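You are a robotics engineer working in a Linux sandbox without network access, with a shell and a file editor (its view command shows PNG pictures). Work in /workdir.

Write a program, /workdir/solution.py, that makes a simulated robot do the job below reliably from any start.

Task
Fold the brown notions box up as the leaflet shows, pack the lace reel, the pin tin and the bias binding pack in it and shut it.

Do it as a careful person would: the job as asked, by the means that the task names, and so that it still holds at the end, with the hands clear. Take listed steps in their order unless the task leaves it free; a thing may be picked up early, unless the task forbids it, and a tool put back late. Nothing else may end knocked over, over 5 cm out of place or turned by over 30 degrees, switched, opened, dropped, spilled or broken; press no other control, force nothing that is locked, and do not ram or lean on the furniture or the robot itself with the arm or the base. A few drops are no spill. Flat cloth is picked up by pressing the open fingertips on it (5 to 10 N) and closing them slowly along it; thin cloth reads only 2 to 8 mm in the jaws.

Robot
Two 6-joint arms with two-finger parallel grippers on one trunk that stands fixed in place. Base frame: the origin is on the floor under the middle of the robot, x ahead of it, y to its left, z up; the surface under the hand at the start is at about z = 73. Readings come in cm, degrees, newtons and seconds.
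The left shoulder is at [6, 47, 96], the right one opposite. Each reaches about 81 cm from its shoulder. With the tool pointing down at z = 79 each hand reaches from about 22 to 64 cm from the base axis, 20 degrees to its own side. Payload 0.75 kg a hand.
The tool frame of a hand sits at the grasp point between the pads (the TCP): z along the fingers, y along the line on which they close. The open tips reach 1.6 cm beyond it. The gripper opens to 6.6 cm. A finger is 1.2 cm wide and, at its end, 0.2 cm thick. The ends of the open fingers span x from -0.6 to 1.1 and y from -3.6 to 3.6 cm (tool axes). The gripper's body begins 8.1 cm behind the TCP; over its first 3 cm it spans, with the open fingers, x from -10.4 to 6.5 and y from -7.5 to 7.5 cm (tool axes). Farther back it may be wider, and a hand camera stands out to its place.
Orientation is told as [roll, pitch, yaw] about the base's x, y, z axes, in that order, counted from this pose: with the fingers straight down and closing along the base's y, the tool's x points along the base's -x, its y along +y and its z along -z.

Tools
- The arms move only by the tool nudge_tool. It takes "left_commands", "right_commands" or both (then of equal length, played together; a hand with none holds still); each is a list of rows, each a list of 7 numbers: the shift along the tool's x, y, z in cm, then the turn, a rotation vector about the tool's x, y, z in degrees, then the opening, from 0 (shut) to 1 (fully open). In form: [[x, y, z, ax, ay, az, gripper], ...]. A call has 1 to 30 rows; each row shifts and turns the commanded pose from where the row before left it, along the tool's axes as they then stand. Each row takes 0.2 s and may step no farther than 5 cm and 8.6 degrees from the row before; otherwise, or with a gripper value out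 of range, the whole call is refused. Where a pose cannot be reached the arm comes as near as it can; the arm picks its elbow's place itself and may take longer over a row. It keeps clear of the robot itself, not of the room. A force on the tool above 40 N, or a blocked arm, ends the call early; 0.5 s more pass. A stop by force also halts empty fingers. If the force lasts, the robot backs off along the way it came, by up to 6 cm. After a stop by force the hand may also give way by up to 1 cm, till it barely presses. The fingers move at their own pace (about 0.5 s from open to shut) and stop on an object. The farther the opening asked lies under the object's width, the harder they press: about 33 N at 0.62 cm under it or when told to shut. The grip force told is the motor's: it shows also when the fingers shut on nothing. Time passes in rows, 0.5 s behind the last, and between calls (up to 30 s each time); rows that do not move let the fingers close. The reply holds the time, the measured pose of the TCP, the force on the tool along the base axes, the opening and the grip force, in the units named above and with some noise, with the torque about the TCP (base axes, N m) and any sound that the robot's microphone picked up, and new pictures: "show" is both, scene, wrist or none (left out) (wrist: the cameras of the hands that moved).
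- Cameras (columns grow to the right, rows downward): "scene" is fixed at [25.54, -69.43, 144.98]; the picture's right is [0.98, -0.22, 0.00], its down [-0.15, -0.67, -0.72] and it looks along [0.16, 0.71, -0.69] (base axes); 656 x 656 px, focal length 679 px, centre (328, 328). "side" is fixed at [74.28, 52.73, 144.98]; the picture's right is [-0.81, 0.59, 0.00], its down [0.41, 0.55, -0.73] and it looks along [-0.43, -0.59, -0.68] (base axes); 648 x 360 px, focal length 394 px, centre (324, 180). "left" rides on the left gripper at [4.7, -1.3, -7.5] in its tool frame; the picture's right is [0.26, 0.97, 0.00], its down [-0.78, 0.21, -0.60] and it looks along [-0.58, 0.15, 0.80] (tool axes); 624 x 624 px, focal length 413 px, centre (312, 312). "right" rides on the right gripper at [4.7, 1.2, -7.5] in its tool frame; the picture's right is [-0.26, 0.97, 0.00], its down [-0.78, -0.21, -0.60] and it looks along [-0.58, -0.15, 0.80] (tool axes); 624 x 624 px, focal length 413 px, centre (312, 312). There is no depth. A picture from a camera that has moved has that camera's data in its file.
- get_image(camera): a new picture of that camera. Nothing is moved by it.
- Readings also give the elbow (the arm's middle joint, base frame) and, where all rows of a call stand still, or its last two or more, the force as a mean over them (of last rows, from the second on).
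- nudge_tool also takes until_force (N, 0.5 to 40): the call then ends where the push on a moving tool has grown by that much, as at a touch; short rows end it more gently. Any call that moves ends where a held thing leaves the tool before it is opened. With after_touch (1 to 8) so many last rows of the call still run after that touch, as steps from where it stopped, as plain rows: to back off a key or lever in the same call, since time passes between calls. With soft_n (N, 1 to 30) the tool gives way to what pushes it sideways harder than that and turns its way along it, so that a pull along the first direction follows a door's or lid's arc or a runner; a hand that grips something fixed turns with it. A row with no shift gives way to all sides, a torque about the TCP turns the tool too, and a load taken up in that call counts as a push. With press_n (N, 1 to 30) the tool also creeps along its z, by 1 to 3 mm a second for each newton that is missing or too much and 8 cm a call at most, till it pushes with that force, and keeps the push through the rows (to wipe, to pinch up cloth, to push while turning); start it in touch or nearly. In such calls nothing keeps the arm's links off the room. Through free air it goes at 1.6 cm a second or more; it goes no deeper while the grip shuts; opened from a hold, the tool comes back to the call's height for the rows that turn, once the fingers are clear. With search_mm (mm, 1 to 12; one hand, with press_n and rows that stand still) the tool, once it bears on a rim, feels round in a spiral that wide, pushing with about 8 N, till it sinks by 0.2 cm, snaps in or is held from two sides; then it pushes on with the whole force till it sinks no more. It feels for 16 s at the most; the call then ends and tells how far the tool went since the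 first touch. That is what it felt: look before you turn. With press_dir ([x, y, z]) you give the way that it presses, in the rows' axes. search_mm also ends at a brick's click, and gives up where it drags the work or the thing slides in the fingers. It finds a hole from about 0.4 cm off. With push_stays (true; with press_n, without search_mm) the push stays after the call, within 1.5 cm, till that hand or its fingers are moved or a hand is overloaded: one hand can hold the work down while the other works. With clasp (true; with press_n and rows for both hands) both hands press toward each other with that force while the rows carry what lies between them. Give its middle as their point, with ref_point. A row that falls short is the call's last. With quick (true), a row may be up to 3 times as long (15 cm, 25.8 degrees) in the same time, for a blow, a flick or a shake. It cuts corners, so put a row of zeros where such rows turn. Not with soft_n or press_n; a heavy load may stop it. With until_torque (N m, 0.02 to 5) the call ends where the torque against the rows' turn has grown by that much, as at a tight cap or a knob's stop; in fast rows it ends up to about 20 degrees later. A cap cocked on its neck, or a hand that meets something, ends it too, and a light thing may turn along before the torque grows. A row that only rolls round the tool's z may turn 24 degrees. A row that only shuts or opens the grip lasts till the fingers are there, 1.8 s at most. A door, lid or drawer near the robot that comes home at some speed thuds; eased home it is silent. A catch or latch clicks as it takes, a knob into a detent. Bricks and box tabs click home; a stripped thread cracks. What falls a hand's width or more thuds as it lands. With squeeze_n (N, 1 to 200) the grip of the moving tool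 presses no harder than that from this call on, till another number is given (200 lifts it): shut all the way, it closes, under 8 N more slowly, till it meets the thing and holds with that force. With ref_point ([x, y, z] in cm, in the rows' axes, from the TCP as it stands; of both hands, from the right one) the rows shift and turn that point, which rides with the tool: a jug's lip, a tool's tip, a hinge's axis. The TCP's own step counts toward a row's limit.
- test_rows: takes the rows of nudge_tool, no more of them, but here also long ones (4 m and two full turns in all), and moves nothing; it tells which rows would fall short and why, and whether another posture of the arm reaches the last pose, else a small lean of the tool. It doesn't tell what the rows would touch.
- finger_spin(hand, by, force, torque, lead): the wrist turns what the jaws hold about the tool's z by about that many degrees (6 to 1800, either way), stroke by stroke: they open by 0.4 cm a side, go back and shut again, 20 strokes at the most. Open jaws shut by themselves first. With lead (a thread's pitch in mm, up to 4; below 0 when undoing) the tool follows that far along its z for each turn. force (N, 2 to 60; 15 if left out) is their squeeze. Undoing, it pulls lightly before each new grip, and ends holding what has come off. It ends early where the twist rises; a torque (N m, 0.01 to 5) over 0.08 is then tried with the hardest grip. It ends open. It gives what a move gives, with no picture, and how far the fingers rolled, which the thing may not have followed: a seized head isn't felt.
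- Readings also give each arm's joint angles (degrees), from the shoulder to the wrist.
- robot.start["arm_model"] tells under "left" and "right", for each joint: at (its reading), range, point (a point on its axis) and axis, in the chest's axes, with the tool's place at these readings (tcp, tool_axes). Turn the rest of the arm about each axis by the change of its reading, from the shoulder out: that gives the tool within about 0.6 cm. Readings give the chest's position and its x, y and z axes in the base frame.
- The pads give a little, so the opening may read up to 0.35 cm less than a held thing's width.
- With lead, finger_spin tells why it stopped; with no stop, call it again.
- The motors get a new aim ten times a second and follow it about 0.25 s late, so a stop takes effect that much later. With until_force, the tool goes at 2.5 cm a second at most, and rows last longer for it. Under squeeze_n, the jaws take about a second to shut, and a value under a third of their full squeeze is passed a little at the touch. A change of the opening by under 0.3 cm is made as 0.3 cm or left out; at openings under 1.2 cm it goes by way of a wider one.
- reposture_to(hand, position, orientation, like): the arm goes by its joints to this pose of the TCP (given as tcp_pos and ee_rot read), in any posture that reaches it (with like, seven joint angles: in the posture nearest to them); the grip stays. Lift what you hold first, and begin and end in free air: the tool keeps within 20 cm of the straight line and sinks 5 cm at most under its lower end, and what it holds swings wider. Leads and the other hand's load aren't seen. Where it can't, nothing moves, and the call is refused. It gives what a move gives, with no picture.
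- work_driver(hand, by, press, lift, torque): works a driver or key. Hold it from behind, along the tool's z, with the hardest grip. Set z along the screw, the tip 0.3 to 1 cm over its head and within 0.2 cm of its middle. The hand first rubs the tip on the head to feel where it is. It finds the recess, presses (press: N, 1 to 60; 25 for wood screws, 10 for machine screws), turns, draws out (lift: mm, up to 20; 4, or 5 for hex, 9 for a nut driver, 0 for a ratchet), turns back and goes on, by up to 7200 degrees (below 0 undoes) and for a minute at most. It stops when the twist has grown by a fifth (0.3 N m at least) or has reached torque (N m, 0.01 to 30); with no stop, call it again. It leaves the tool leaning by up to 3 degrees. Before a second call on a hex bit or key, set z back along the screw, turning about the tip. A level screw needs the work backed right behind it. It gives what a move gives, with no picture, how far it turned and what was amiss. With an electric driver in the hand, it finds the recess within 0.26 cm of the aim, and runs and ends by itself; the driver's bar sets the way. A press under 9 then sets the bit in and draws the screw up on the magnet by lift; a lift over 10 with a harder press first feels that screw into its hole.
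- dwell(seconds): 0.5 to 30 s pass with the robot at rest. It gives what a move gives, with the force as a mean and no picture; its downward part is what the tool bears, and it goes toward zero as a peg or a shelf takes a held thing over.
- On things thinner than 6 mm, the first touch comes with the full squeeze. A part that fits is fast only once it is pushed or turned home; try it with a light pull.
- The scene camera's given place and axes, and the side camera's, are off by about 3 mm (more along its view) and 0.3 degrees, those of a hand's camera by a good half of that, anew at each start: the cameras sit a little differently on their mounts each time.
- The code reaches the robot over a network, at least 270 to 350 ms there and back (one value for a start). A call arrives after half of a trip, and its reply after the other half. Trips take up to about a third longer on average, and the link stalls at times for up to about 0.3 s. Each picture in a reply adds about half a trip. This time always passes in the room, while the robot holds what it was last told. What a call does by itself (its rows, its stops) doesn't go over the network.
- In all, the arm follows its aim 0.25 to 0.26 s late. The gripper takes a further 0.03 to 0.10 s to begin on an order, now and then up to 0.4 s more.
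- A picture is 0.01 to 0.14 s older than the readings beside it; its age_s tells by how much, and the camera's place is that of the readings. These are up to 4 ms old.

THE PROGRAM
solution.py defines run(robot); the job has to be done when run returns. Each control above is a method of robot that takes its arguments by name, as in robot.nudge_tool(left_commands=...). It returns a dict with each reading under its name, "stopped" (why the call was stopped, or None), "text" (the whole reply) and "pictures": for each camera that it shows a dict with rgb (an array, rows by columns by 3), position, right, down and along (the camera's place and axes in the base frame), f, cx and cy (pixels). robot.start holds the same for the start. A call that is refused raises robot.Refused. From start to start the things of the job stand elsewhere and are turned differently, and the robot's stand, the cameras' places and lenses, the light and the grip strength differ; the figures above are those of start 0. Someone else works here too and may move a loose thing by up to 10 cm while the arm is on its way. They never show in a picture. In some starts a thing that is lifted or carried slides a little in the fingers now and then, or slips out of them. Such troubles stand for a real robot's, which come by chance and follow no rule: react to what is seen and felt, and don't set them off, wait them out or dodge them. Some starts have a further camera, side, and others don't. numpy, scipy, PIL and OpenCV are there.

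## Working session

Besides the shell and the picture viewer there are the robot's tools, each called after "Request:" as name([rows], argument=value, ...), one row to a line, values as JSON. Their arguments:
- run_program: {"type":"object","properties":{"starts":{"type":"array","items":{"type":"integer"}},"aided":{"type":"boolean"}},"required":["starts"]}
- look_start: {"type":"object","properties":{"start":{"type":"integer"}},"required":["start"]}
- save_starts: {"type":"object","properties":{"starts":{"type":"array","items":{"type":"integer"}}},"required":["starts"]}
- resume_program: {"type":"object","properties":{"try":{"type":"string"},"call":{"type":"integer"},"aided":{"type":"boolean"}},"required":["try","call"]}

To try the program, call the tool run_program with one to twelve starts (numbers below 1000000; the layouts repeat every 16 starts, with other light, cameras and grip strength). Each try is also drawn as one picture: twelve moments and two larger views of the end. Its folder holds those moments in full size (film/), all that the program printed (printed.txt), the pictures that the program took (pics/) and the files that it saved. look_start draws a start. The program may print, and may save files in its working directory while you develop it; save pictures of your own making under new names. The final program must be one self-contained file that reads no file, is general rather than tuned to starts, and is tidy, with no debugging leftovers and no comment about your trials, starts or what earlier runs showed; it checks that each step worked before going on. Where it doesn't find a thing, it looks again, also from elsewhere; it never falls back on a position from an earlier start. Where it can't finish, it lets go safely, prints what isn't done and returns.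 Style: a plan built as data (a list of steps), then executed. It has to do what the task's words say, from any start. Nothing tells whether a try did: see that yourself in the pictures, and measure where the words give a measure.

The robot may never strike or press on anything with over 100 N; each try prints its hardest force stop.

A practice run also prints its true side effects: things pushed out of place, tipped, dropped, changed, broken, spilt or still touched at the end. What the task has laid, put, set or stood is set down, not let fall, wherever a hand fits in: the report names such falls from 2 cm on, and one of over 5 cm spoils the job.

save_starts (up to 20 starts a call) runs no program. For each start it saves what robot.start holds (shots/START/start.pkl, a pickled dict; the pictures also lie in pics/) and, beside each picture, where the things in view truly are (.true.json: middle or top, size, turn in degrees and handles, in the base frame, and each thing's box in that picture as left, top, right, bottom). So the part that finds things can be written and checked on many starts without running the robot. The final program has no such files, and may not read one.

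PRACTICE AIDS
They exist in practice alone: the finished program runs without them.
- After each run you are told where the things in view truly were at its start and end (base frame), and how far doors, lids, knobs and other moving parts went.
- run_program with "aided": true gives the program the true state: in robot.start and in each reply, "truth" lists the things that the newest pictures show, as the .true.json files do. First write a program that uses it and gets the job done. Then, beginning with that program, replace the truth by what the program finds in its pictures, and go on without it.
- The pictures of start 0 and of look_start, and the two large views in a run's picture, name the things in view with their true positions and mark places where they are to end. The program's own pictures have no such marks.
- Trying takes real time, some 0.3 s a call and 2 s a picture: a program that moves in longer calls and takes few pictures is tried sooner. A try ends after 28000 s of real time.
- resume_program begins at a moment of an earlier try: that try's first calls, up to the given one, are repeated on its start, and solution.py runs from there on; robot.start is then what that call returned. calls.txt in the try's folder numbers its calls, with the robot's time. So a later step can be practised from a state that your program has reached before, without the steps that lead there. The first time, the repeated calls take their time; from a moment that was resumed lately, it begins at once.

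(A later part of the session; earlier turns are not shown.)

```bash
cd /workdir && cat dev/base.py dev/kin.py dev/mot.py
```

```text
import numpy as np, cv2, pickle, json
from scipy.spatial.transform import Rotation as Rot
np.set_printoptions(precision=2, suppress=True, linewidth=200)
R0=np.diag([-1.,1.,-1.])
def eul(e): return Rot.from_euler('xyz',e,degrees=True).as_matrix()@R0
def rv(v): return Rot.from_rotvec(v,degrees=True).as_matrix()
def logr(R): return Rot.from_matrix(R).as_rotvec(degrees=True)
def unit(v):
    v=np.asarray(v,float); return v/np.linalg.norm(v)
def frame(z,y):
    z=unit(z); y=np.asarray(y,float); y=unit(y-z*(y@z)); return np.column_stack([np.cross(y,z),y,z])
class Bot:
    def __init__(s,robot,cmd=None):
        s.r=robot; s.last=robot.start; s.n=0
        s.cmd={h:s.pose(h) for h in('left','right')} if cmd is None else cmd
        s.g={h:min(1,s.last[h+'_width']/6.6) for h in('left','right')}
        s.rd=dict(robot.start)
    def pose(s,h):
        rd=getattr(s,'rd',s.last)
        return np.array(rd[h+'_tcp_pos']),eul(rd[h+'_ee_rot'])
    def take(s,r):
        s.last=r; s.rd.update(r); s.n+=1; return r
    def rows(s,h,way,step=2.5,turn=6):
        p,R=s.cmd[h]; out=[]; g=s.g[h]
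        for w in way:
            q=p if w[0] is None else np.asarray(w[0],float); Q=R if w[1] is None else w[1]
            g=g if len(w)<3 or w[2] is None else w[2]
            d=logr(R.T@Q); n=max(1,int(np.ceil(max(np.linalg.norm(q-p)/step,np.linalg.norm(d)/turn)-1e-6)))
            dp=(q-p)/n
            for i in range(n):
                out.append([*(R.T@dp),*(d/n),g]); R=R@rv(d/n)
            p=q
        return out,(p,R),g
    def go(s,left=None,right=None,step=2.5,turn=6,log=True,**kw):
        pl={h:s.rows(h,w,step,turn) for h,w in(('left',left),('right',right)) if w}
        n=max(len(v[0]) for v in pl.values())
        for h,v in pl.items(): v[0].extend([[0,0,0,0,0,0,v[2]]]*(n-len(v[0])))
        for i in range(0,n,30):
            r=s.take(s.r.nudge_tool(**{h+'_commands':[[float(x) for x in row] for row in v[0][i:i+30]] for h,v in pl.items()},**kw))
            if r['stopped']: break
        for h,v in pl.items():
            s.cmd[h]=v[1]; s.g[h]=v[2]
            if log: s.tell(h)
        if r['stopped']: print('  STOP',r['stopped'])
        return r
    def tell(s,h):
        p,R=s.pose(h); c,C=s.cmd[h]
        print(f"#{s.n} t={s.rd['time_s']:.1f} {h[0]} p={p} e={p-c} er={logr(R@C.T)} F={np.array(s.rd[h+'_ft_force'])} w={s.rd[h+'_width']}")
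    def pic(s,cam):
        r=s.take(s.r.get_image(camera=cam)); return r['pictures'][cam]
    def truth(s):
        t=s.last.get('truth'); 
        if t is None: return {}
        if isinstance(t,dict): t=t.get('things',t)
        return {x['name'].replace('brown notions box','').strip() or 'box':x for x in t}
SHORT={'left side':'LS','right side':'RS','left front ear':'LF','right front ear':'RF','left back ear':'LB','right back ear':'RB','front wall':'FW','wall top':'WT','inner wall':'IW','back wall':'BW','lid':'LID','left lid wing':'LW','right lid wing':'RW','lid flap':'FL'}
def show(b,cam='scene',tag=''):
    b.pic(cam); t=b.truth(); x=t.get('box',{})
    print('  ',tag,f'[{b.n}]',x.get('centre'),x.get('yaw'),x.get('tilt'),' '.join(f"{v}={t[k]['now']:.0f}" for k,v in SHORT.items() if k in t and abs(t[k]['now'])>.6))
    return t
def rep(b,h,p,R):
    e=Rot.from_matrix(R@R0).as_euler('xyz',degrees=True)
    b.take(b.r.reposture_to(hand=h,position=[float(x) for x in p],orientation=[float(x) for x in e])); b.cmd[h]=(np.array(p,float),R)
import numpy as np
from base import eul,logr  #X
SIDE={'left':1,'right':-1}
def Ry(a):
    c,s=np.cos(np.radians(a)),np.sin(np.radians(a)); return np.array([[c,0,s],[0,1,0],[-s,0,c]])
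def Rz(a):
    c,s=np.cos(np.radians(a)),np.sin(np.radians(a)); return np.array([[c,-s,0],[s,c,0],[0,0,1]])
def Rx(a):
    c,s=np.cos(np.radians(a)),np.sin(np.radians(a)); return np.array([[1,0,0],[0,c,-s],[0,s,c]])
TOOL=19.97
def shoulder(h): return np.array([6.,47.*SIDE[h],96.])
def chain(h,q):
    S=shoulder(h); A=Rz(q[0]); B=A@Ry(q[1]); E=S+B@[5.955,0,30]; C=B@Ry(q[2]); W=E+30*C[:,2]
    D=C@Rz(q[3]); F=D@Ry(q[4]); R=F@Rz(q[5])
    return W+TOOL*R[:,2],R,np.array([S,S,E,E,W,W]),np.array([A[:,2],A[:,1],A[:,1],C[:,2],D[:,1],R[:,2]])
def fk(h,q): return chain(h,q)[:2]
def jac(h,q):
    p,R,P,A=chain(h,q); return np.vstack([np.cross(A,p-P).T,A.T])
def qread(h,rd):
    q=np.array(rd[h+'_joint angles'],float)[[0,1,3,4,5,6]]; return q*[-SIDE[h],1,1,-SIDE[h],1,-SIDE[h]]
LO=np.array([-175,-104,2,-175,-105,-175.]); HI=np.array([175,70,178,175,126,175.])
def ik(h,p,R,near=None):
    w=np.asarray(p)-TOOL*R[:,2]-shoulder(h); a=np.degrees(np.arctan2(w[1],w[0])); r=np.hypot(w[0],w[1]); d=np.hypot(r,w[2]); U=np.hypot(5.955,30); o=np.degrees(np.arctan2(5.955,30))
    c=(d*d-U*U-900)/(60*U)
    if abs(c)>1: return None
    e=np.arccos(c); b=np.degrees(np.arctan2(r,w[2])-np.arctan2(30*np.sin(e),U+30*np.cos(e)))-o; e=np.degrees(e)+o
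    M=(Rz(a)@Ry(b+e)).T@R; t=np.degrees(np.arccos(np.clip(M[2,2],-1,1)))
    f=np.degrees(np.arctan2(M[1,2],M[0,2])); g=np.degrees(np.arctan2(M[2,1],-M[2,0]))
    wr=lambda x:(x+180)%360-180
    Q=[np.array([a,b,e,f,t,g]),np.array([a,b,e,wr(f+180),-t,wr(g+180)])]
    return Q[0] if near is None else min(Q,key=lambda q:np.abs(q-near).sum())
def qfuse(h,rd):
    q=qread(h,rd);p,R=fk(h,q);J=jac(h,q);J[:3]*=np.pi/180
    A=np.vstack([J[:3]/.012,J[3:]/.03,np.eye(6)/.03]);y=np.r_[(rd[h+'_tcp_pos']-p)/.012,logr(eul(rd[h+'_ee_rot'])@R.T)/.03,np.zeros(6)]
    return q+np.linalg.lstsq(A,y,rcond=None)[0]
CAL={(4,'left'):[-.9,-.23,.47,.1,-2.12,-.9],(4,'right'):[-.88,.3,-.42,.36,2.1,.16],(9,'left'):[.59,-.13,.33,-1.18,.07,1.61],(9,'right'):[1.1,.01,.17,-2.07,-1.11,2.33]}
GIVE=np.array([.87,.26,.2,.69,.33,8])
def wrench(*FP): return sum(np.r_[F,np.cross(r,F)] for F,r in FP)
def lag(h,q,s):
    p,R,P,A=chain(h,q); t=np.zeros(6)
    for k,c,m in((1,(P[1]+P[2])/2,.8),(2,(P[2]+P[4])/2,.7),(4,P[4]+R[:,2]*7,.9)):
        for j in(1,2):
            if j<=k: t[j]+=np.cross((c-P[j])/100,[0,0,-9.81*m])@A[j]
    return np.array([0,-.145*t[1],-.11*t[2],0,0,0])+s*np.array([.12,.35+.055*abs(t[1]),.3,.15,.2,.15])
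class Arm:
    frozen=False
    def __init__(a,h,rd,off):
        a.h=h; a.off=np.array(off,float); a.sync(rd); a.g=min(1,rd[h+'_width']/6.6)
    def sync(a,rd):
        a.q=qfuse(a.h,rd); a.aim=(np.array(rd[a.h+'_tcp_pos']),eul(rd[a.h+'_ee_rot'])); a.s=np.zeros(6); a.w=np.zeros(6)
    def want(a): return fk(a.h,a.q+a.off)
    def solve(a,p,R):
        q=ik(a.h,p,R,a.q+a.off)
        if q is None or (q<LO+1).any() or (q>HI-1).any() or q[2]<20: raise RuntimeError(f'unreachable {a.h} {p} {q}')
        return q-a.off
    def row(a,q,g,w):
        a.s=a.s if a.frozen else np.clip(a.s+(q-a.q)/.12,-1,1); a.q=q; a.g=g; a.w=w
        p,R=fk(a.h,q+lag(a.h,q,a.s)-GIVE*(jac(a.h,q).T@w)/100)
        return p,R,g
class Rob:
    def __init__(s,robot,st,box=None):
        s.r=robot; s.rd=dict(robot.start); s.last=robot.start; s.n=0; s.box=box
        s.arm={h:Arm(h,s.rd,CAL[st,h]) for h in SIDE}
    def anchor(s,h,p=None,R=None):
        a=s.arm[h]; q=qfuse(h,s.rd)
        if p is not None: a.q=q; q2=a.solve(np.asarray(p,float),R); a.s=np.clip((q2-q)/.12,-1,1); q=q2
        a.q=q; p,R=fk(h,q+lag(h,q,a.s)); e=Rot.from_matrix(R@R0).as_euler('xyz',degrees=True); k=-SIDE[h]
        s.take(s.r.reposture_to(hand=h,position=[float(x) for x in p],orientation=[float(x) for x in e],like=[float(x) for x in(k*q[0],q[1],0,q[2],k*q[3],q[4],k*q[5])])); a.aim=(p,R)
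    take=Bot.take; pic=Bot.pic; truth=Bot.truth
    def true(s,h): return fk(h,qfuse(h,s.rd)+s.arm[h].off)
    def go(s,left=None,right=None,step=2.5,turn=5,log=True,joint=False,**kw):
        W={h:w for h,w in(('left',left),('right',right)) if w}; rows={h:[] for h in W}
        for i in range(max(map(len,W.values()))):
            seg={}; n=1
            for h,w in W.items():
                a=s.arm[h]; p,R=a.want(); x=w[min(i,len(w)-1)]
                p2=p if x[0] is None else np.asarray(x[0],float); R2=R if x[1] is None else x[1]; g=a.g if len(x)<3 or x[2] is None else min(1,x[2]/6.6)
                d=logr(R.T@R2); seg[h]=(p,R,p2,d,g,a.q,a.solve(p2,R2) if joint else None,a.w,np.asarray(x[3],float) if len(x)>3 else np.zeros(6))
                n=max(n,np.linalg.norm((seg[h][8]-a.w)[:3])/5)
                n=max(n,np.linalg.norm(p2-p)/step,np.linalg.norm(d)/turn)
                if joint: n=max(n,np.abs(seg[h][6]-a.q).max()/turn*1.2)
            n=int(np.ceil(n-1e-6))
            for k in range(1,n+1):
                for h,(p,R,p2,d,g,q1,q2,w1,w2) in seg.items():
                    a=s.arm[h]; rows[h].append(a.row(q1+(q2-q1)*k/n if joint else a.solve(p+(p2-p)*k/n,R@rv(d*k/n)),g,w1+(w2-w1)*k/n))
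        i=0; N=len(next(iter(rows.values())))
        while i<N:
            cm={}
            for h in W:
                cm[h]=[]; P,Q=s.arm[h].aim
                for p,R,g in rows[h][i:i+30]: cm[h].append([float(x) for x in(*(Q.T@(p-P)),*logr(Q.T@R),g)]); P,Q=p,R
                s.arm[h].aim=(P,Q)
            r=s.take(s.r.nudge_tool(**{h+'_commands':v for h,v in cm.items()},**kw))
            extra=[l for l in r['text'].split('\n') if not l.startswith(('stops so','left_','right_','time_s','chest','left joints','right joints'))]
            if extra: print('   TXT',extra)
            if r['stopped'] and 'held thing left' in r['stopped']:
                k=int(r['text'].split('stopped in row ')[1].split()[0]); i=min(i+k,N-1)
                for h in SIDE:
                    a=s.arm[h]
                    if h not in W: W[h]=0; rows[h]=[(*a.aim,a.g)]*N
                    a.aim=(np.array(s.rd[h+'_tcp_pos']),eul(s.rd[h+'_ee_rot']))
                continue
            if r['stopped']:
                for h in W: s.arm[h].sync(s.rd)
                break
            i+=30
        if log:
            for h in W: s.tell(h)
        return r
    def tell(s,h):
        p,R=s.true(h); c,C=s.arm[h].want()
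        print(f"#{s.n} t={s.rd['time_s']:.0f} {h[0]} e={(p-c).round(2)} er={logr(R@C.T).round(1)} F={np.array(s.rd[h+'_ft_force']).round(0)} w={s.rd[h+'_width']} g={s.rd[h+'_gripper_force']}")
    def B(s,u,v,z): return Rz(s.box[2])@[u,v,0]+[s.box[0],s.box[1],73+z]
    def look(s,cam,tag=''):
        t=show(s,cam,tag)
        M={'box':(0,0),'front wall':(0,-9.3),'back wall':(0,9.3),'lid':(0,18.1),'inner wall':(0,-14.75)}
        if 'box' in t:
            ax=[np.array(t[k]['axis'][:2])*sg for k,sg in(('front wall',-1),('back wall',1)) if k in t]
            y=t['box']['yaw']
            if ax: v=np.mean(ax,0); y=(y+np.degrees(np.arctan2(v[1],v[0])))/2
            s.box=np.array([*t['box']['centre'][:2],y])
        return t
```

```bash
cd /workdir && cat dev/h1.py dev/box.py dev/ops.py
```

```text
def lean(h,p,t,roll=0):
    d=unit(np.r_[(np.asarray(p)-shoulder(h))[:2],0]); z=d*np.sin(np.radians(t))+[0,0,-np.cos(np.radians(t))]
    return frame(z,np.cross([0,0,1],d))@Rz(roll)
def tip(p,R,w=0,sg=0): return (np.asarray(p)-R@[0,sg*w/2,1.6],R,w)
def cs(a): return np.cos(np.radians(a)),np.sin(np.radians(a))
UP=np.array([0,0,1.])
def hinge_tool(e,phi,lam,sg): return rv(np.cross(e,UP)*phi)@frame(-UP,sg*e)@Ry(lam)
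def push(F,R): return wrench((np.asarray(F,float),R@[0,0,1.6]))
TABLE=73.
# name: parent, hinge point (u,v), outward direction, length
PANELS={'LS':('F',(-8.65,0),(-1,0),4.8),'RS':('F',(8.65,0),(1,0),4.8),
 'LF':('LS',(-8.65,-6.57),(0,-1),6.),'RF':('RS',(8.65,-6.57),(0,-1),6.),'LB':('LS',(-8.65,6.57),(0,1),5.4),'RB':('RS',(8.65,6.57),(0,1),5.4),
 'FW':('F',(0,-6.9),(0,-1),4.8),'WT':('FW',(0,-11.7),(0,-1),.71),'IW':('WT',(0,-12.41),(0,-1),4.7),
 'BW':('F',(0,6.9),(0,1),4.8),'LID':('BW',(0,11.7),(0,1),12.8),'LW':('LID',(-8.2,19.3),(-1,0),4.),'RW':('LID',(8.2,19.3),(1,0),4.),'FL':('LID',(0,24.5),(0,1),3.9)}
class Box:
    def __init__(s,pose,ang=None): s.pose=np.array(pose,float); s.ang={k:0. for k in PANELS}|(ang or {})
    def but(s,**ang): return Box(s.pose,s.ang|ang)
    def T(s,k):
        if k=='F': return Rz(s.pose[2]),np.array([*s.pose[:2],TABLE+.15])
        par,o,e,_=PANELS[k]; R,p=s.T(par); o=np.array([*o,0.]); Q=rv(np.cross([*e,0],UP)*s.ang[k]); return R@Q,p+R@(o-Q@o)
    def pt(s,k,u,v,z=0): R,p=s.T(k); return p+R@[u,v,z]
    def hinge(s,k):
        par,o,e,_=PANELS[k]; R,p=s.T(par); return p+R@[*o,0],R@[*e,0],R[:,2]
DBG=0; IN=.4; PN=20; SQ=12; NS=2; FA=6
HOME={h:np.array([30,33*SIDE[h],97.]) for h in SIDE}
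def ok(h,ways,far=59.2):
    for w in ways:
        if np.linalg.norm(w[0]-TOOL*w[1][:,2]-shoulder(h))>far: return False
        q=ik(h,w[0],w[1])
        if q is None or (q<LO+3).any() or (q>HI-3).any(): return False
    return True
def corner(R,down): d=R[:,0]@down; return .6*np.clip(d/.05,-1,1)
def at(p,R,w=0,f=0,F=None,g=None,down=-UP,xc=None):
    r=R@[corner(R,down) if xc is None else xc,f*w/2,1.6]
    return (p-r,R,w if g is None else g,np.zeros(6) if F is None else wrench((np.asarray(F,float),r)))
class Ex(Rob):
    def __init__(s,robot,st,pose,ang=None,hands=SIDE):
        Rob.__init__(s,robot,st,np.array(pose,float)); s.b=Box(pose,ang)
        for h in hands: s.anchor(h)
    def see(s,cam='scene',tag=''):
        t=s.look(cam,tag); s.b.pose=np.array(s.box,float)
        for k,v in SHORT.items():
            if k in t: s.b.ang[v]=t[k]['now']
    def peek(s,cam,tag=''): show(s,cam,tag)
    def travel(s,h,w,z=85):
        a=s.arm[h]; p,R=a.want(); q=np.array(w[0]); q[2]=max(q[2],z)
        if p[2]<z-.5: s.go(**{h:[(np.r_[p[:2],z],R)]},step=3,log=0)
        s.go(**{h:[(q,w[1],w[2])]},joint=True,step=4,turn=7,log=0,squeeze_n=200)
        if q[2]>w[0][2]+.01: s.go(**{h:[w[:3]]},log=0)
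    def home(s,h): s.travel(h,(HOME[h],lean(h,HOME[h],0),6.6))
    def hold(s,h,p,F=16,lam=None):
        for l in range(20,55,5) if lam is None else [lam]:
            R=lean(h,p,l)
            if ok(h,[at(p,R),at(p+11*UP,R)],58): break
        s.travel(h,at(p+3*UP,R)); s.go(**{h:[at(p+UP,R),at(p,R),at(p,R,F=F*UP)]},step=1)
    def unhold(s,h):
        p,R=s.arm[h].want(); s.go(**{h:[(p,R),(p+3*UP,R)]},log=0)
    def pick_lean(s,h,k,t,phis,rs=(0,6)):
        O,e,n=s.b.hinge(k); ax=np.cross(e,n); O=O+t*ax
        sg=1 if (frame(-UP,e)[:,0]@(shoulder(h)-O))>0 else -1
        for lam in range(0,45,5):
            for l in(-lam,lam):
                W=[(O+r*(rv(ax*max(phi,0))@n)+(3*e if phi<=0 else 0),hinge_tool(e,phi,l,sg)) for phi in phis for r in rs]
                if ok(h,W,58): print('  lean',k,h,l,sg); return l,sg
        raise RuntimeError('no lean '+k)
    def pinch(s,h,k,t,lam,sg,th0=0,th1=42,L=None,W=6.6):
        O,e,n=s.b.hinge(k); O=O+t*np.cross(e,n)+.15*n; L=L or PANELS[k][3]; A=s.arm[h]; G=lambda *W,**kw:s.go(**{h:list(W)},log=0,**kw)
        def P(phi,w,x,z,f,g=None,F=0):
            R=hinge_tool(e,phi,lam,sg); return at(O+x*e+z*UP,R,w,f*sg,g=g,F=F*e,down=-UP if phi<0 else hinge_tool(e,phi,0,sg)[:,2])
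        def tips():
            p,R=s.true(h); w=s.rd[h+'_width']; return np.array([((x:=p+R@[corner(R,-UP),f*sg*w/2,1.6]-O)@e,x[2]) for f in(-1,1)])
        def say(tag): print('  ',tag,tips().round(2).tolist(),s.rd[h+'_ft_force'],s.rd[h+'_width'],s.rd[h+'_gripper_force'])
        def press(F,*W,**kw): G(*W,press_n=F,press_dir=[float(x) for x in W[len(W)//2][1].T@-UP],push_stays=True,**kw)
        X=L*cs(th0)[0]
        if th0==0:
            s.travel(h,P(1,W,X+.45-W,1.5,-1)); G(P(1,W,X+.45-W,.3,-1),step=.6); A.frozen=True
            press(5,*[P(1,W,X+.45-W,.3,-1)]*5); z0=tips()[0,1]; say('inner')
            f=-4.5; press(3,*[P(f,W,X+.45,.1,1)]*6); say('touch'); z1=tips()[1,1]
            press(3,*[P(f,W-.4,X-.2,.1,1)]*4); say('slid')
            for i in range(5):
                (_,zi),(_,zo)=tips(); d=np.degrees((zi-z0-max(0,zo-z1-.04))/W)
                if i and zi<z0+.01 and zo<z1+.07: break
                f+=d+(.15 if zi>z0 else 0); press(16,*[P(f,W-.4,X-.1,.1,1)]*5); say('level')
            x,z=X-IN-(W-.6),.1-(W-.6)*cs(f)[1]
            press(PN,*[P(f,W-.6,x,z,-1,W-1.1,FA)]*4,squeeze_n=SQ); say('squeezed')
        else:
            f=max(-1,np.degrees((L*cs(th0)[1]-1.1)/W)); x,z=X+.45-W,.3
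            s.travel(h,P(f,W,x,2.5,-1)); G(P(f,W,x,z,-1),step=.6); A.frozen=True
            press(15,*[P(f,W,x,z,-1)]*6); press(15,*[P(f,W-.6,x,z,-1,W-1.2,FA)]*4,squeeze_n=SQ); say('squeezed')
        w=s.rd[h+'_width']+.1; a=w-X; wd=lambda th:np.hypot(a+L*cs(th)[0],L*cs(th)[1])-.1
        ch=lambda th:f+np.degrees(np.arctan2(L*cs(th)[1],a+L*cs(th)[0])-np.arctan2(L*cs(th0)[1],w))
        for ts in np.split(np.linspace(th0,th1,17)[1:],NS):
            press(PN,*[P(ch(th),wd(th),x,z+.2*cs(ch(th))[1],-1,wd(ts[-1])-.6,FA) for th in ts]); say('roll'); s.peek(h)
        w=s.rd[h+'_width']; f=ch(th1); A.frozen=False
        G(P(f,w,x,z+.2,-1,w-.5),*[P(f,w+.5,x,z+.2,-1)]*2,P(f,w+.5,x,z+1.5,-1),P(f,6.6,-1,z+2.5,-1),P(0,6.6,-1,5.5,-1)); s.anchor(h); s.see(h,'pinched')
    def grab(s,h,k,t,lam,sg,th0,deep=3,L=None,O=None):
        H,e,n=s.b.hinge(k); e=unit(e*[1,1,0]); n=UP; O=(H if O is None else O)+t*np.cross(e,n); L=L or PANELS[k][3]; R=hinge_tool(e,0,lam,sg)
        E=lambda th:(L*cs(th)[0]+.15*cs(th)[1],L*cs(th)[1]-.15*cs(th)[0])
        d=min(deep,E(th0)[1]-.3)
        def P(th,w=None,g=None):
            x,z=E(th); ww=d/np.tan(np.radians(th))+.3/cs(th)[1]; ww=min(ww,x+.2)
            return at(O+e*(x-ww/2)+n*(z-d),R,g=w if w is not None else ww-.3 if ww>1.6 else 0)
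        G=lambda *W,**kw:s.go(**{h:list(W)},**kw); p=P(th0,6.6)
        s.travel(h,(p[0]+(d+1)*UP,*p[1:]),z=min(85,p[0][2]+d+1) if np.linalg.norm(s.arm[h].want()[0]-p[0])<8 else 85)
        G(p,log=0); G(*[P(th) for th in np.linspace(th0,90,9)],P(90),P(90),squeeze_n=30)
        return O,e,L-d
    def roll(s,h,O,e,r,lam,sg,phi,g=0,**kw):
        def P(f): R=hinge_tool(e,f,lam,sg); z=hinge_tool(e,f,0,sg)[:,2]; return at(O-r*z,R,g=g,down=z)
        s.go(**{h:[P(f) for f in phi]},**kw)
    def letgo(s,h,up=4):
        p,R=s.arm[h].want(); s.go(**{h:[(p,R,2),(p,R,3),(p,R,4.5),(p,R,6),(p,R,6.6),(p+up*UP,R,6.6)]},log=0)
    def wall(s,h,k,t,top=50):
        lam,sg=s.pick_lean(h,k,t,(-3,20,35,top))
        s.pinch(h,k,t,lam,sg); assert s.b.ang[k]>5
        s.pinch(h,k,t,lam,sg,s.b.ang[k],66)
        O,e,r=s.grab(h,k,t,lam,sg,s.b.ang[k],2.4); s.peek(h,'grab2')
        s.roll(h,O,e,r,lam,sg,np.linspace(0,top,6),squeeze_n=200); s.peek(h,'over')
        s.roll(h,O,e,r,lam,sg,np.linspace(top,0,6),log=0); s.letgo(h); s.see(h,'done')
    def drag(s,h,goal):
        for i in range(3):
            d=np.r_[goal[:2]-s.b.pose[:2],0]; a=goal[2]-s.b.pose[2]
            if np.linalg.norm(d)<.7 and abs(a)<2.5: break
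            p=s.b.pt('F',0,0,.15); R=lean(h,p,15); Q=Rz(a)@R; F=12*UP
            s.travel(h,at(p+2*UP,R,6.6),z=78); u=-.5*12*unit(d)
            s.go(**{h:[at(p+UP,R,6.6),at(p,R,6.6),at(p,R,6.6,F=F),at(p,R,6.6,F=F+u),at(p+d,Q,6.6,F=F+u),at(p+d,Q,6.6,F=F),at(p+d,Q,6.6),at(p+d+3*UP,Q,6.6)]},step=1,log=0); s.see(h,'drag')
    def ear(s,h,k,top=152):
        side=PANELS[k][0]; su=PANELS[side][2][0]; ev=PANELS[k][2][1]
        def P(f,g=0,z=0,th=86):
            R,_=s.b.but(**{side:90 if su>0 else 86,k:f}).T(k); p=s.b.but(**{side:th,k:f}).pt(k,su*(8.65+2.7),ev*(6.57+4.3))
            return at(p+z*UP,frame(-su*R[:,0],sg*R[:,2]),g=g,xc=0)
        best=None
        for sg in(1,-1):
            Q=[ik(h,*P(f)[:2]) for f in range(0,top+1,8)]
            if any(q is None for q in Q): raise RuntimeError('ear far')
            Q=np.array(Q)
            if np.abs(np.diff(Q[:,5])).max()<90 and np.abs(Q[:,5]).max()<170:
                sc=P(0)[1][:,0]@s.b.hinge(k)[1]
                if best is None or sc>best[0]: best=(sc,sg)
        sg=best[1]; print('  ear',k,best); G=lambda *W,**kw:s.go(**{h:list(W)},**kw)
        s.travel(h,P(0,4.5,4),z=83); G(P(0,4.5),*[P(0)]*4,step=1.5,log=0); s.peek(h,'held')
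        G(*[P(f) for f in np.linspace(0,top,20)],turn=8.1); s.peek(h,'turned')
        G(*[P(f,th=85) for f in np.linspace(top,92,9)],*[P(92,2.5,th=85)]*3,P(92,2.5,4,th=85),turn=8,log=0); s.see(h,'done')
    def move(s,h,p,yaw,q,yaw2=None,w=4):
        def RR(p,y):
            d=np.r_[cs(y),0]; sg=1 if frame(-UP,d)[:,0]@(shoulder(h)-p)>0 else -1
            for lam in range(0,-50,-5):
                R=frame(-UP,sg*d)@Ry(lam)
                if ok(h,[at(p,R),at(p+9*UP,R)],58): return R
        R=RR(p,yaw); R2=RR(q,yaw if yaw2 is None else yaw2); G=lambda *W,**kw:s.go(**{h:list(W)},**kw)
        s.travel(h,at(p+3*UP,R,g=6.6)); G(at(p,R,g=6.6),step=1); G(*[at(p,R)]*7,at(p+7*UP,R),squeeze_n=10)
        G(at(q+7*UP,R2),at(q+UP,R2),at(q,R2),at(q,R2),*[at(q,R2,g=w+1)]*3,at(q+7*UP,R2,g=w+1)); s.peek(h)
    def front(s,h):
        lam,sg=s.pick_lean(h,'IW',0,(-3,20,42,56))
        s.pinch(h,'IW',0,lam,sg,th1=46); assert s.b.ang['IW']>3
        s.pinch(h,'IW',0,lam,sg,s.b.ang['IW'],66); O=s.b.pt('WT',0,-12.1)
        rel=s.b.ang['IW']+s.b.ang['WT']
        O,e,r=s.grab(h,'IW',0,lam,sg,rel,2.,L=5,O=O); s.peek(h,'grab2')
        s.roll(h,O,e,r,lam,sg,np.linspace(0,54,6),squeeze_n=200); s.peek(h,'over')
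        def P(f,rel):
            b=s.b.but(FW=f,WT=rel/2,IW=rel/2); z=hinge_tool(e,f+rel-90,0,sg)[:,2]
            return at(b.pt('IW',0,-12.1-r),hinge_tool(e,f+rel-90,lam2,sg),g=0,down=z)
        for lam2 in(0,-5,5,-10,10,-15,15,-20,20,-25,25,-30,30):
            if ok(h,[P(90,50)],58.5): break
        print('  lam2',lam2); G=lambda *W,**kw:s.go(**{h:list(W)},**kw)
        G(P(5,125),P(15,105),P(30,85),P(45,70),P(60,60),step=1); s.peek(h,'carry')
        G(P(75,54),P(90,50),step=1); s.peek(h,'carry')
        G(P(75,58),P(60,68),P(50,75),step=1,log=0); s.letgo(h); s.see(h,'done')
    def tuck(s,h):
        O,e,n=s.b.hinge('FW'); sg=1 if (frame(-UP,-e)[:,0]@(shoulder(h)-O))>0 else -1
        def T(f,tilt,w=6.6,out=0,back=0,g=None,hT=3.7):
            R=hinge_tool(-e,-tilt,0,sg); p=s.b.but(FW=f).pt('FW',0,-6.9-hT,-.15-out)
            return at(p-back*R[:,2],R,w,-sg,g=g,xc=0)
        def P(f,rel,wt=5,r=3.3,g=None):
            b=s.b.but(FW=f,WT=wt,IW=rel-wt); d=b.pt('IW',0,-12.41-r,-.15)-b.pt('FW',0,-6.9-3.7,-.15)
            tilt=min(0,-np.degrees(np.arctan2(d[2],-d@e))); R=hinge_tool(-e,-tilt,0,sg)
            return T(f,tilt,d@R[:,1]*sg,g=g,hT=3.7+min(0,d[2]))
        f=s.b.ang['FW']; G=lambda *W,**kw:s.go(**{h:list(W)},**kw)
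        s.travel(h,T(f,-25,out=1.5,back=7),z=86); G(T(f,-25,out=1.5),T(60,-30),T(75,-42),T(86,-52),step=1); s.peek(h,'t1')
        G(T(86,-52,5.6),T(86,-52,4.6),P(86,75),P(86,90),P(86,100),step=.7,squeeze_n=200); s.peek(h,'t2')
        G(P(86,115),P(87,130,10),step=.7); s.peek(h,'t3')
        G(P(88,140,20),P(88,150,30),P(89,160,45),step=.5); s.peek(h,'t4')
        G(*[P(90,180,90,r=2.4,g=0)]*6,step=.7); s.peek(h,'t5')
        p,R=s.arm[h].want(); G(*[(p,R,3)]*3,(p+5*UP,R,3),log=0); s.see(h,'done')
    def shift(s,d):
        W={}
        for h in SIDE:
            p,R=s.arm[h].want(); r=R@[corner(R,-UP),0,1.6]; u=-.5*14*unit(d); F=lambda f:wrench((f,r))
            W[h]=[(p,R,0,F(14*UP)),(p,R,0,F(14*UP+u)),(p+d,R,0,F(14*UP+u)),(p+d,R,0,F(16*UP))]
        s.go(**W,step=.7); s.see('right','shifted')
    def regain(s,h,F):
        a=s.arm[h]; p,R=a.want(); s.anchor(h,p+1.5*UP,R)
    def crush(s,h,k,t,F=14,r=4.2):
        O,e,n=s.b.hinge(k); O=O+t*np.cross(e,n); lam,sg=s.pick_lean(h,k,t,(-1,0,1)); R=hinge_tool(e,0,lam,sg)
        def P(th,out=0,F=0,z=0):
            c,sn=cs(th); N=e*sn-n*c; return at(O+r*(e*c+n*sn)+N*(.15+out)+z*UP,R,F=F*N)
        G=lambda *W,**kw:s.go(**{h:list(W)},**kw); th=s.b.ang[k]
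        s.travel(h,P(th,1.3,z=3),z=83); G(P(th,1.3),*[P(f,.3,3) for f in(90,105,120,135)],step=1,log=0)
        G(*[P(142,.1,4)]*8,press_n=F,press_dir=[float(x) for x in R.T@(-.8*UP-.6*e)]); s.peek(h,'crush')
        G(*[P(f,1,0) for f in(135,120,105,90,80)],P(75,2),P(75,2,z=3),step=1,log=0); s.anchor(h); s.see(h,'done')
```

```bash
cd /workdir && cat dev/e26.py dev/e27.py dev/e29.py dev/e30.py; cat mk.sh sheet.py
```

```text
def deep(s,h,lam=0,sg=-1):
    O,e,n=s.b.hinge('WT'); O=O+.15*n; A=s.arm[h]; G=lambda *W,**kw:s.go(**{h:list(W)},log=0,**kw)
    def P(phi,w,x,z,g=None,F=0):
        R=hinge_tool(e,phi,lam,sg); return at(O+x*e+z*UP,R,w,-sg,g=g,F=F*e,down=-UP if phi<0 else hinge_tool(e,phi,0,sg)[:,2])
    def tips():
        p,R=s.true(h); w=s.rd[h+'_width']; return np.array([((x:=p+R@[corner(R,-UP),f*sg*w/2,1.6]-O)@e,x[2]) for f in(-1,1)])
    def say(tag): print('  ',tag,tips().round(2).tolist(),s.rd[h+'_ft_force'],s.rd[h+'_width'],s.rd[h+'_gripper_force']); s.peek(h)
    def press(F,*W,**kw): G(*W,press_n=F,press_dir=[float(x) for x in W[len(W)//2][1].T@-UP],push_stays=True,**kw)
    x=-.7
    s.travel(h,P(0,6.6,x,3.5),z=76); G(P(0,6.6,x,.3),step=1); A.frozen=True
    press(15,*[P(0,6.6,x,.3)]*5); say('planted')
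    press(18,*[P(0,w,x,.3,F=4) for w in np.linspace(6,3,6)],squeeze_n=200); say('closing')
    press(20,*[P(0,w,x,.3,F=4) for w in np.linspace(2.6,1.7,3)]); say('closed')
    press(20,*[P(0,1.55,x,.3,g=1.25,F=6)]*4,squeeze_n=12); say('squeezed')
    for fs,w in(((3,6,9,12),1.4),((16,20,24,28),1.2),((32,36,40,44,48,52),1.)):
        press(20,*[P(f,w,x,.3+.2*cs(f)[1],g=0,F=6) for f in fs]); say('roll')
    press(20,*[P(52,.8,x+.3,.45,g=0,F=6)]*6,squeeze_n=200); say('full')
    press(15,*[P(f,.8,x+.3,.3+.2*cs(f)[1],g=0,F=4) for f in(45,38,31,24,17,10)]); say('back')
    A.frozen=False; G(*[P(10,3,-1.3,.6)]*3,P(10,5,-2,5)); s.anchor(h); s.see(h,'done')
def run(robot):
    b=Ex(robot,9,[38.7,-18.3,-1],dict(LS=82,RS=82,LF=80,RF=80,WT=1,IW=30),['right'])
    deep(b,'right')
def tuck(s,h):
    O,e,n=s.b.hinge('FW'); sg=1 if (frame(-UP,-e)[:,0]@(shoulder(h)-O))>0 else -1
    G=lambda *W,**kw:s.go(**{h:list(W)},**kw); B=s.b.but()
    def lead(f,wt,iw,r,out=0): return B.but(FW=f,WT=wt,IW=iw).pt('IW',0,-12.41-r,-.15-out)
    def A(f,wt,iw,r,out=0,up=0,F=0,D=0,tilt=42,w=3.6):
        R=hinge_tool(-e,tilt,0,sg); return at(lead(f,wt,iw,r,out)+up*UP,R,w,sg,xc=0,F=F*e+D*UP)
    def P(wt,iw,r,F,D,N,hT=3.3):
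        b=B.but(FW=89); l=lead(89,wt,iw,r); hT=min(hT,l[2]-O[2]); t=b.pt('FW',0,-6.9-hT,-.15); d=l-t
        R=hinge_tool(-e,np.degrees(np.arctan2(d[2],-d@e)),0,sg); w=np.linalg.norm(d)
        return at(t,R,w,-sg,g=max(0,w-.12-N/53),xc=0,F=F*e+D*UP)
    def say(tag=''):
        s.see(h,tag); p,R=s.true(h); w=s.rd[h+'_width']+.12; o=[]
        for k,f,v in(('IW',sg,-12.41),('FW',-sg,-6.9)):
            Q,c=s.b.T(k); x=Q.T@(p+R@[0,f*w/2,1.6]-c); o+=[v-x[1],-x[2]-.15]
        print('      r,gap,hT,gap',np.array(o))
    def T(f,tilt,w=6.,out=0,back=0,hT=3.5,F=0):
        R=hinge_tool(-e,tilt,0,sg); p=B.but(FW=f).pt('FW',0,-6.9-hT,-.15-out)
        return at(p-back*R[:,2],R,w,-sg,xc=0,F=F*e)
    f=s.b.ang['FW']
    s.travel(h,T(f,35,out=1.2,back=6,hT=4.2),z=84); G(T(f,35,out=1.2,hT=4.2),T(60,38,hT=3.9,F=2),T(75,40,F=4),T(88,42,5,F=5),step=1); say()
    for wt,iw,r,F,D,N in((50,48,3,5,3,2),(60,58,3,5,6,3),(70,68,3,5,7,5),(78,77,3,5,7,6),(85,85,3.1,5,7,8),(90,90,3.3,5,7,10)):
        G(P(wt,iw,r,F,D,N),step=.4,turn=3); say(f'{wt} {iw}')
    G(*[P(90,90,3.4,4,6,60)]*4); say('shut')
    p,R=s.arm[h].want(); G(*[(p,R,3)]*3,(p+5*UP,R,3),log=0); s.see(h,'done')
def carry(s,h,sg=-1):
    O,e,n=s.b.hinge('FW'); G=lambda *W,**kw:s.go(**{h:list(W)},**kw)
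    def P(f,rel,g=0,up=0):
        b=s.b.but(FW=f,WT=rel/2,IW=rel/2); z=hinge_tool(e,f+rel-90,0,sg)[:,2]
        return at(b.pt('IW',0,-12.4-2.5)+up*UP,hinge_tool(e,f+rel-90,0,sg),g=g,down=z)
    s.travel(h,P(0,82,4,4),z=78); G(P(0,82,4),*[P(0,82)]*4)
    G(P(15,80),P(30,74),P(45,66),step=1,squeeze_n=200); s.peek(h,'carry')
    G(P(60,58),P(75,52),P(90,48),step=1); s.peek(h,'carry')
    G(P(75,58),P(60,70),P(47,80),step=1,log=0); s.letgo(h); s.see(h,'done')
def run(robot):
    b=Ex(robot,9,[38.8,-18.3,-1],dict(LS=82,RS=82,LF=80,RF=80,FW=0,WT=42,IW=40),['right'])
    carry(b,'right'); tuck(b,'right')
def tuck(s,h):
    O,e,n=s.b.hinge('FW'); sg=1 if (frame(-UP,-e)[:,0]@(shoulder(h)-O))>0 else -1
    G=lambda *W,**kw:s.go(**{h:list(W)},**kw); B=s.b.but()
    def lead(f,wt,iw,r,out=0): return B.but(FW=f,WT=wt,IW=iw).pt('IW',0,-12.41-r,-.15-out)
    def A(f,wt,iw,r,out=0,up=0,F=0,D=0,tilt=42,w=3.6):
        R=hinge_tool(-e,tilt,0,sg); return at(lead(f,wt,iw,r,out)+up*UP,R,w,sg,xc=0,F=F*e+D*UP)
    def P(wt,iw,r,F,D,N,hT=3.3):
        b=B.but(FW=88); l=lead(88,wt,iw,r); hT=min(hT,l[2]-O[2]); t=b.pt('FW',0,-6.9-hT,-.15); d=l-t
        R=hinge_tool(-e,np.degrees(np.arctan2(d[2],-d@e)),0,sg); w=np.linalg.norm(d)
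        return at(t,R,w,-sg,g=max(0,w-.12-N/53),xc=0,F=F*e+D*UP)
    def say(tag=''):
        s.see(h,tag); p,R=s.true(h); w=s.rd[h+'_width']+.12; o=[]
        for k,f,v in(('IW',sg,-12.41),('FW',-sg,-6.9)):
            Q,c=s.b.T(k); x=Q.T@(p+R@[0,f*w/2,1.6]-c); o+=[v-x[1],-x[2]-.15]
        print('      r,gap,hT,gap',np.array(o),'left',s.rd['left_tcp_pos'],s.rd['left_ft_force'])
    def T(f,tilt,w=6.,out=0,back=0,hT=3.5,F=0):
        R=hinge_tool(-e,tilt,0,sg); p=B.but(FW=f).pt('FW',0,-6.9-hT,-.15-out)
        return at(p-back*R[:,2],R,w,-sg,xc=0,F=F*e)
    f,wt,iw=[s.b.ang[k] for k in('FW','WT','IW')]; K=dict(w=4.7,tilt=34); r=3.6
    s.travel(h,A(f,wt,iw,r,1.5,3,**K),z=84); G(A(f,wt,iw,r,1.5,**K),A(55,wt+2,iw+2,r,F=1,**K),A(70,wt+5,iw+5,r,F=2,D=2,**K),A(82,wt+8,iw+8,r,F=2,D=3,**K),step=1); say()
    for wt,iw,r,F,D,N in((58,56,3.6,2,3,2),(66,65,3.6,2,4,3),(74,74,3.6,3,5,5),(78,82,3.7,4,7,6)):
        G(P(wt,iw,r,F,D,N),step=.4,turn=3); say(f'{wt} {iw}')
    G(*[P(80,90+2*i,3.8+.04*i,4,10,60) for i in range(6)],squeeze_n=25); say('shut')
    G(*[P(90,90,4,3,16,60)]*4,squeeze_n=200); say('down')
    p,R=s.arm[h].want(); G(*[(p,R,2.5)]*3,*[(p,R,6)]*3,(p+6*UP,R,6.6),log=0); s.see(h,'done')
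def carry(s,h,sg=-1):
    O,e,n=s.b.hinge('FW'); G=lambda *W,**kw:s.go(**{h:list(W)},**kw)
    def P(f,rel,g=0,up=0):
        b=s.b.but(FW=f,WT=rel/2,IW=rel/2); z=hinge_tool(e,f+rel-90,0,sg)[:,2]
        return at(b.pt('IW',0,-12.4-2.5)+up*UP,hinge_tool(e,f+rel-90,0,sg),g=g,down=z)
    s.travel(h,P(0,82,4,4),z=78); G(P(0,82,4),*[P(0,82)]*4)
    G(P(15,80),P(30,74),P(45,66),step=1,squeeze_n=200); s.peek(h,'carry')
    G(P(60,58),P(75,52),P(90,48),step=1); s.peek(h,'carry')
    G(P(75,58),P(60,70),P(47,80),step=1,log=0); s.letgo(h); s.see(h,'done')
def run(robot):
    b=Ex(robot,9,[38.9,-18.3,-1],dict(LS=80,RS=80,LF=80,RF=80,FW=40,WT=42,IW=39),['right'])
    a=b.arm['left']; p,R=a.want(); a.g=0; a.aim=a.row(a.q,0,wrench((12*UP,R@[0,0,1.6])))[:2]
    tuck(b,'right')
def run(robot):
    s=Ex(robot,9,[39.2,-18.0,0],dict(LS=88,RS=88,LF=90,RF=90,FW=90,WT=75,IW=104),['right']); h='right'
    G=lambda *W,**kw:s.go(**{h:list(W)},**kw)
    O,e,n=s.b.hinge('FW'); p=s.b.pt('WT',0,-11.7-.55,-.15); R=frame(-UP,np.cross(e,UP))
    if R[:,0]@(shoulder(h)-p)<0: R=R@Rz(180)
    s.travel(h,at(p+2*UP,R,0,g=1.5),z=82); G(at(p+.3*UP,R,g=1.5)); s.arm[h].frozen=True
    for F in(8,14,20,25,30):
        r=G(*[at(p+.3*UP,R,g=1.5)]*6,press_n=F,push_stays=True); print({k:v for k,v in r.items() if k not in('text','truth','pictures') and not k.startswith(('left','right','chest'))}); s.peek(h,str(F))
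    s.arm[h].frozen=False; G(at(p+4*UP,R,g=6.6)); s.anchor(h); s.see(h); s.home(h); s.see()
#!/bin/bash
cd /workdir; cat dev/base.py dev/kin.py dev/mot.py dev/h1.py dev/box.py dev/ops.py "$@" | grep -v '#X$' > solution.py; python3 -c "import ast;ast.parse(open('solution.py').read())"
import sys,glob,cv2,numpy as np
from PIL import Image
# sheet.py run pattern cols size [from to]
run,pat,cols,sz=sys.argv[1],sys.argv[2],int(sys.argv[3]),int(sys.argv[4])
d=glob.glob(f'/workdir/runs/{int(run):03d}_*')[0] if run.isdigit() else run
fs=sorted(f for p in pat.split(',') for f in glob.glob(f'{d}/pics/*{p}*.png'))
if len(sys.argv)>5: fs=[f for f in fs if int(sys.argv[5])<=int(f.split('/')[-1].split('_')[0])<=int(sys.argv[6])]
ims=[]
for f in fs:
    a=np.array(Image.open(f).convert('RGB')); k=sz/max(a.shape[:2]); a=cv2.resize(a,None,fx=k,fy=k,interpolation=cv2.INTER_AREA)
    o=np.zeros((sz,sz,3),np.uint8); o[:a.shape[0],:a.shape[1]]=a[:sz,:sz]; cv2.putText(o,f.split('/')[-1][:-4],(3,14),0,.5,(255,255,0),1); ims.append(o)
while len(ims)%cols: ims.append(ims[0]*0)
Image.fromarray(np.vstack([np.hstack(ims[i:i+cols]) for i in range(0,len(ims),cols)])).save('/workdir/tmp/s.png')
```

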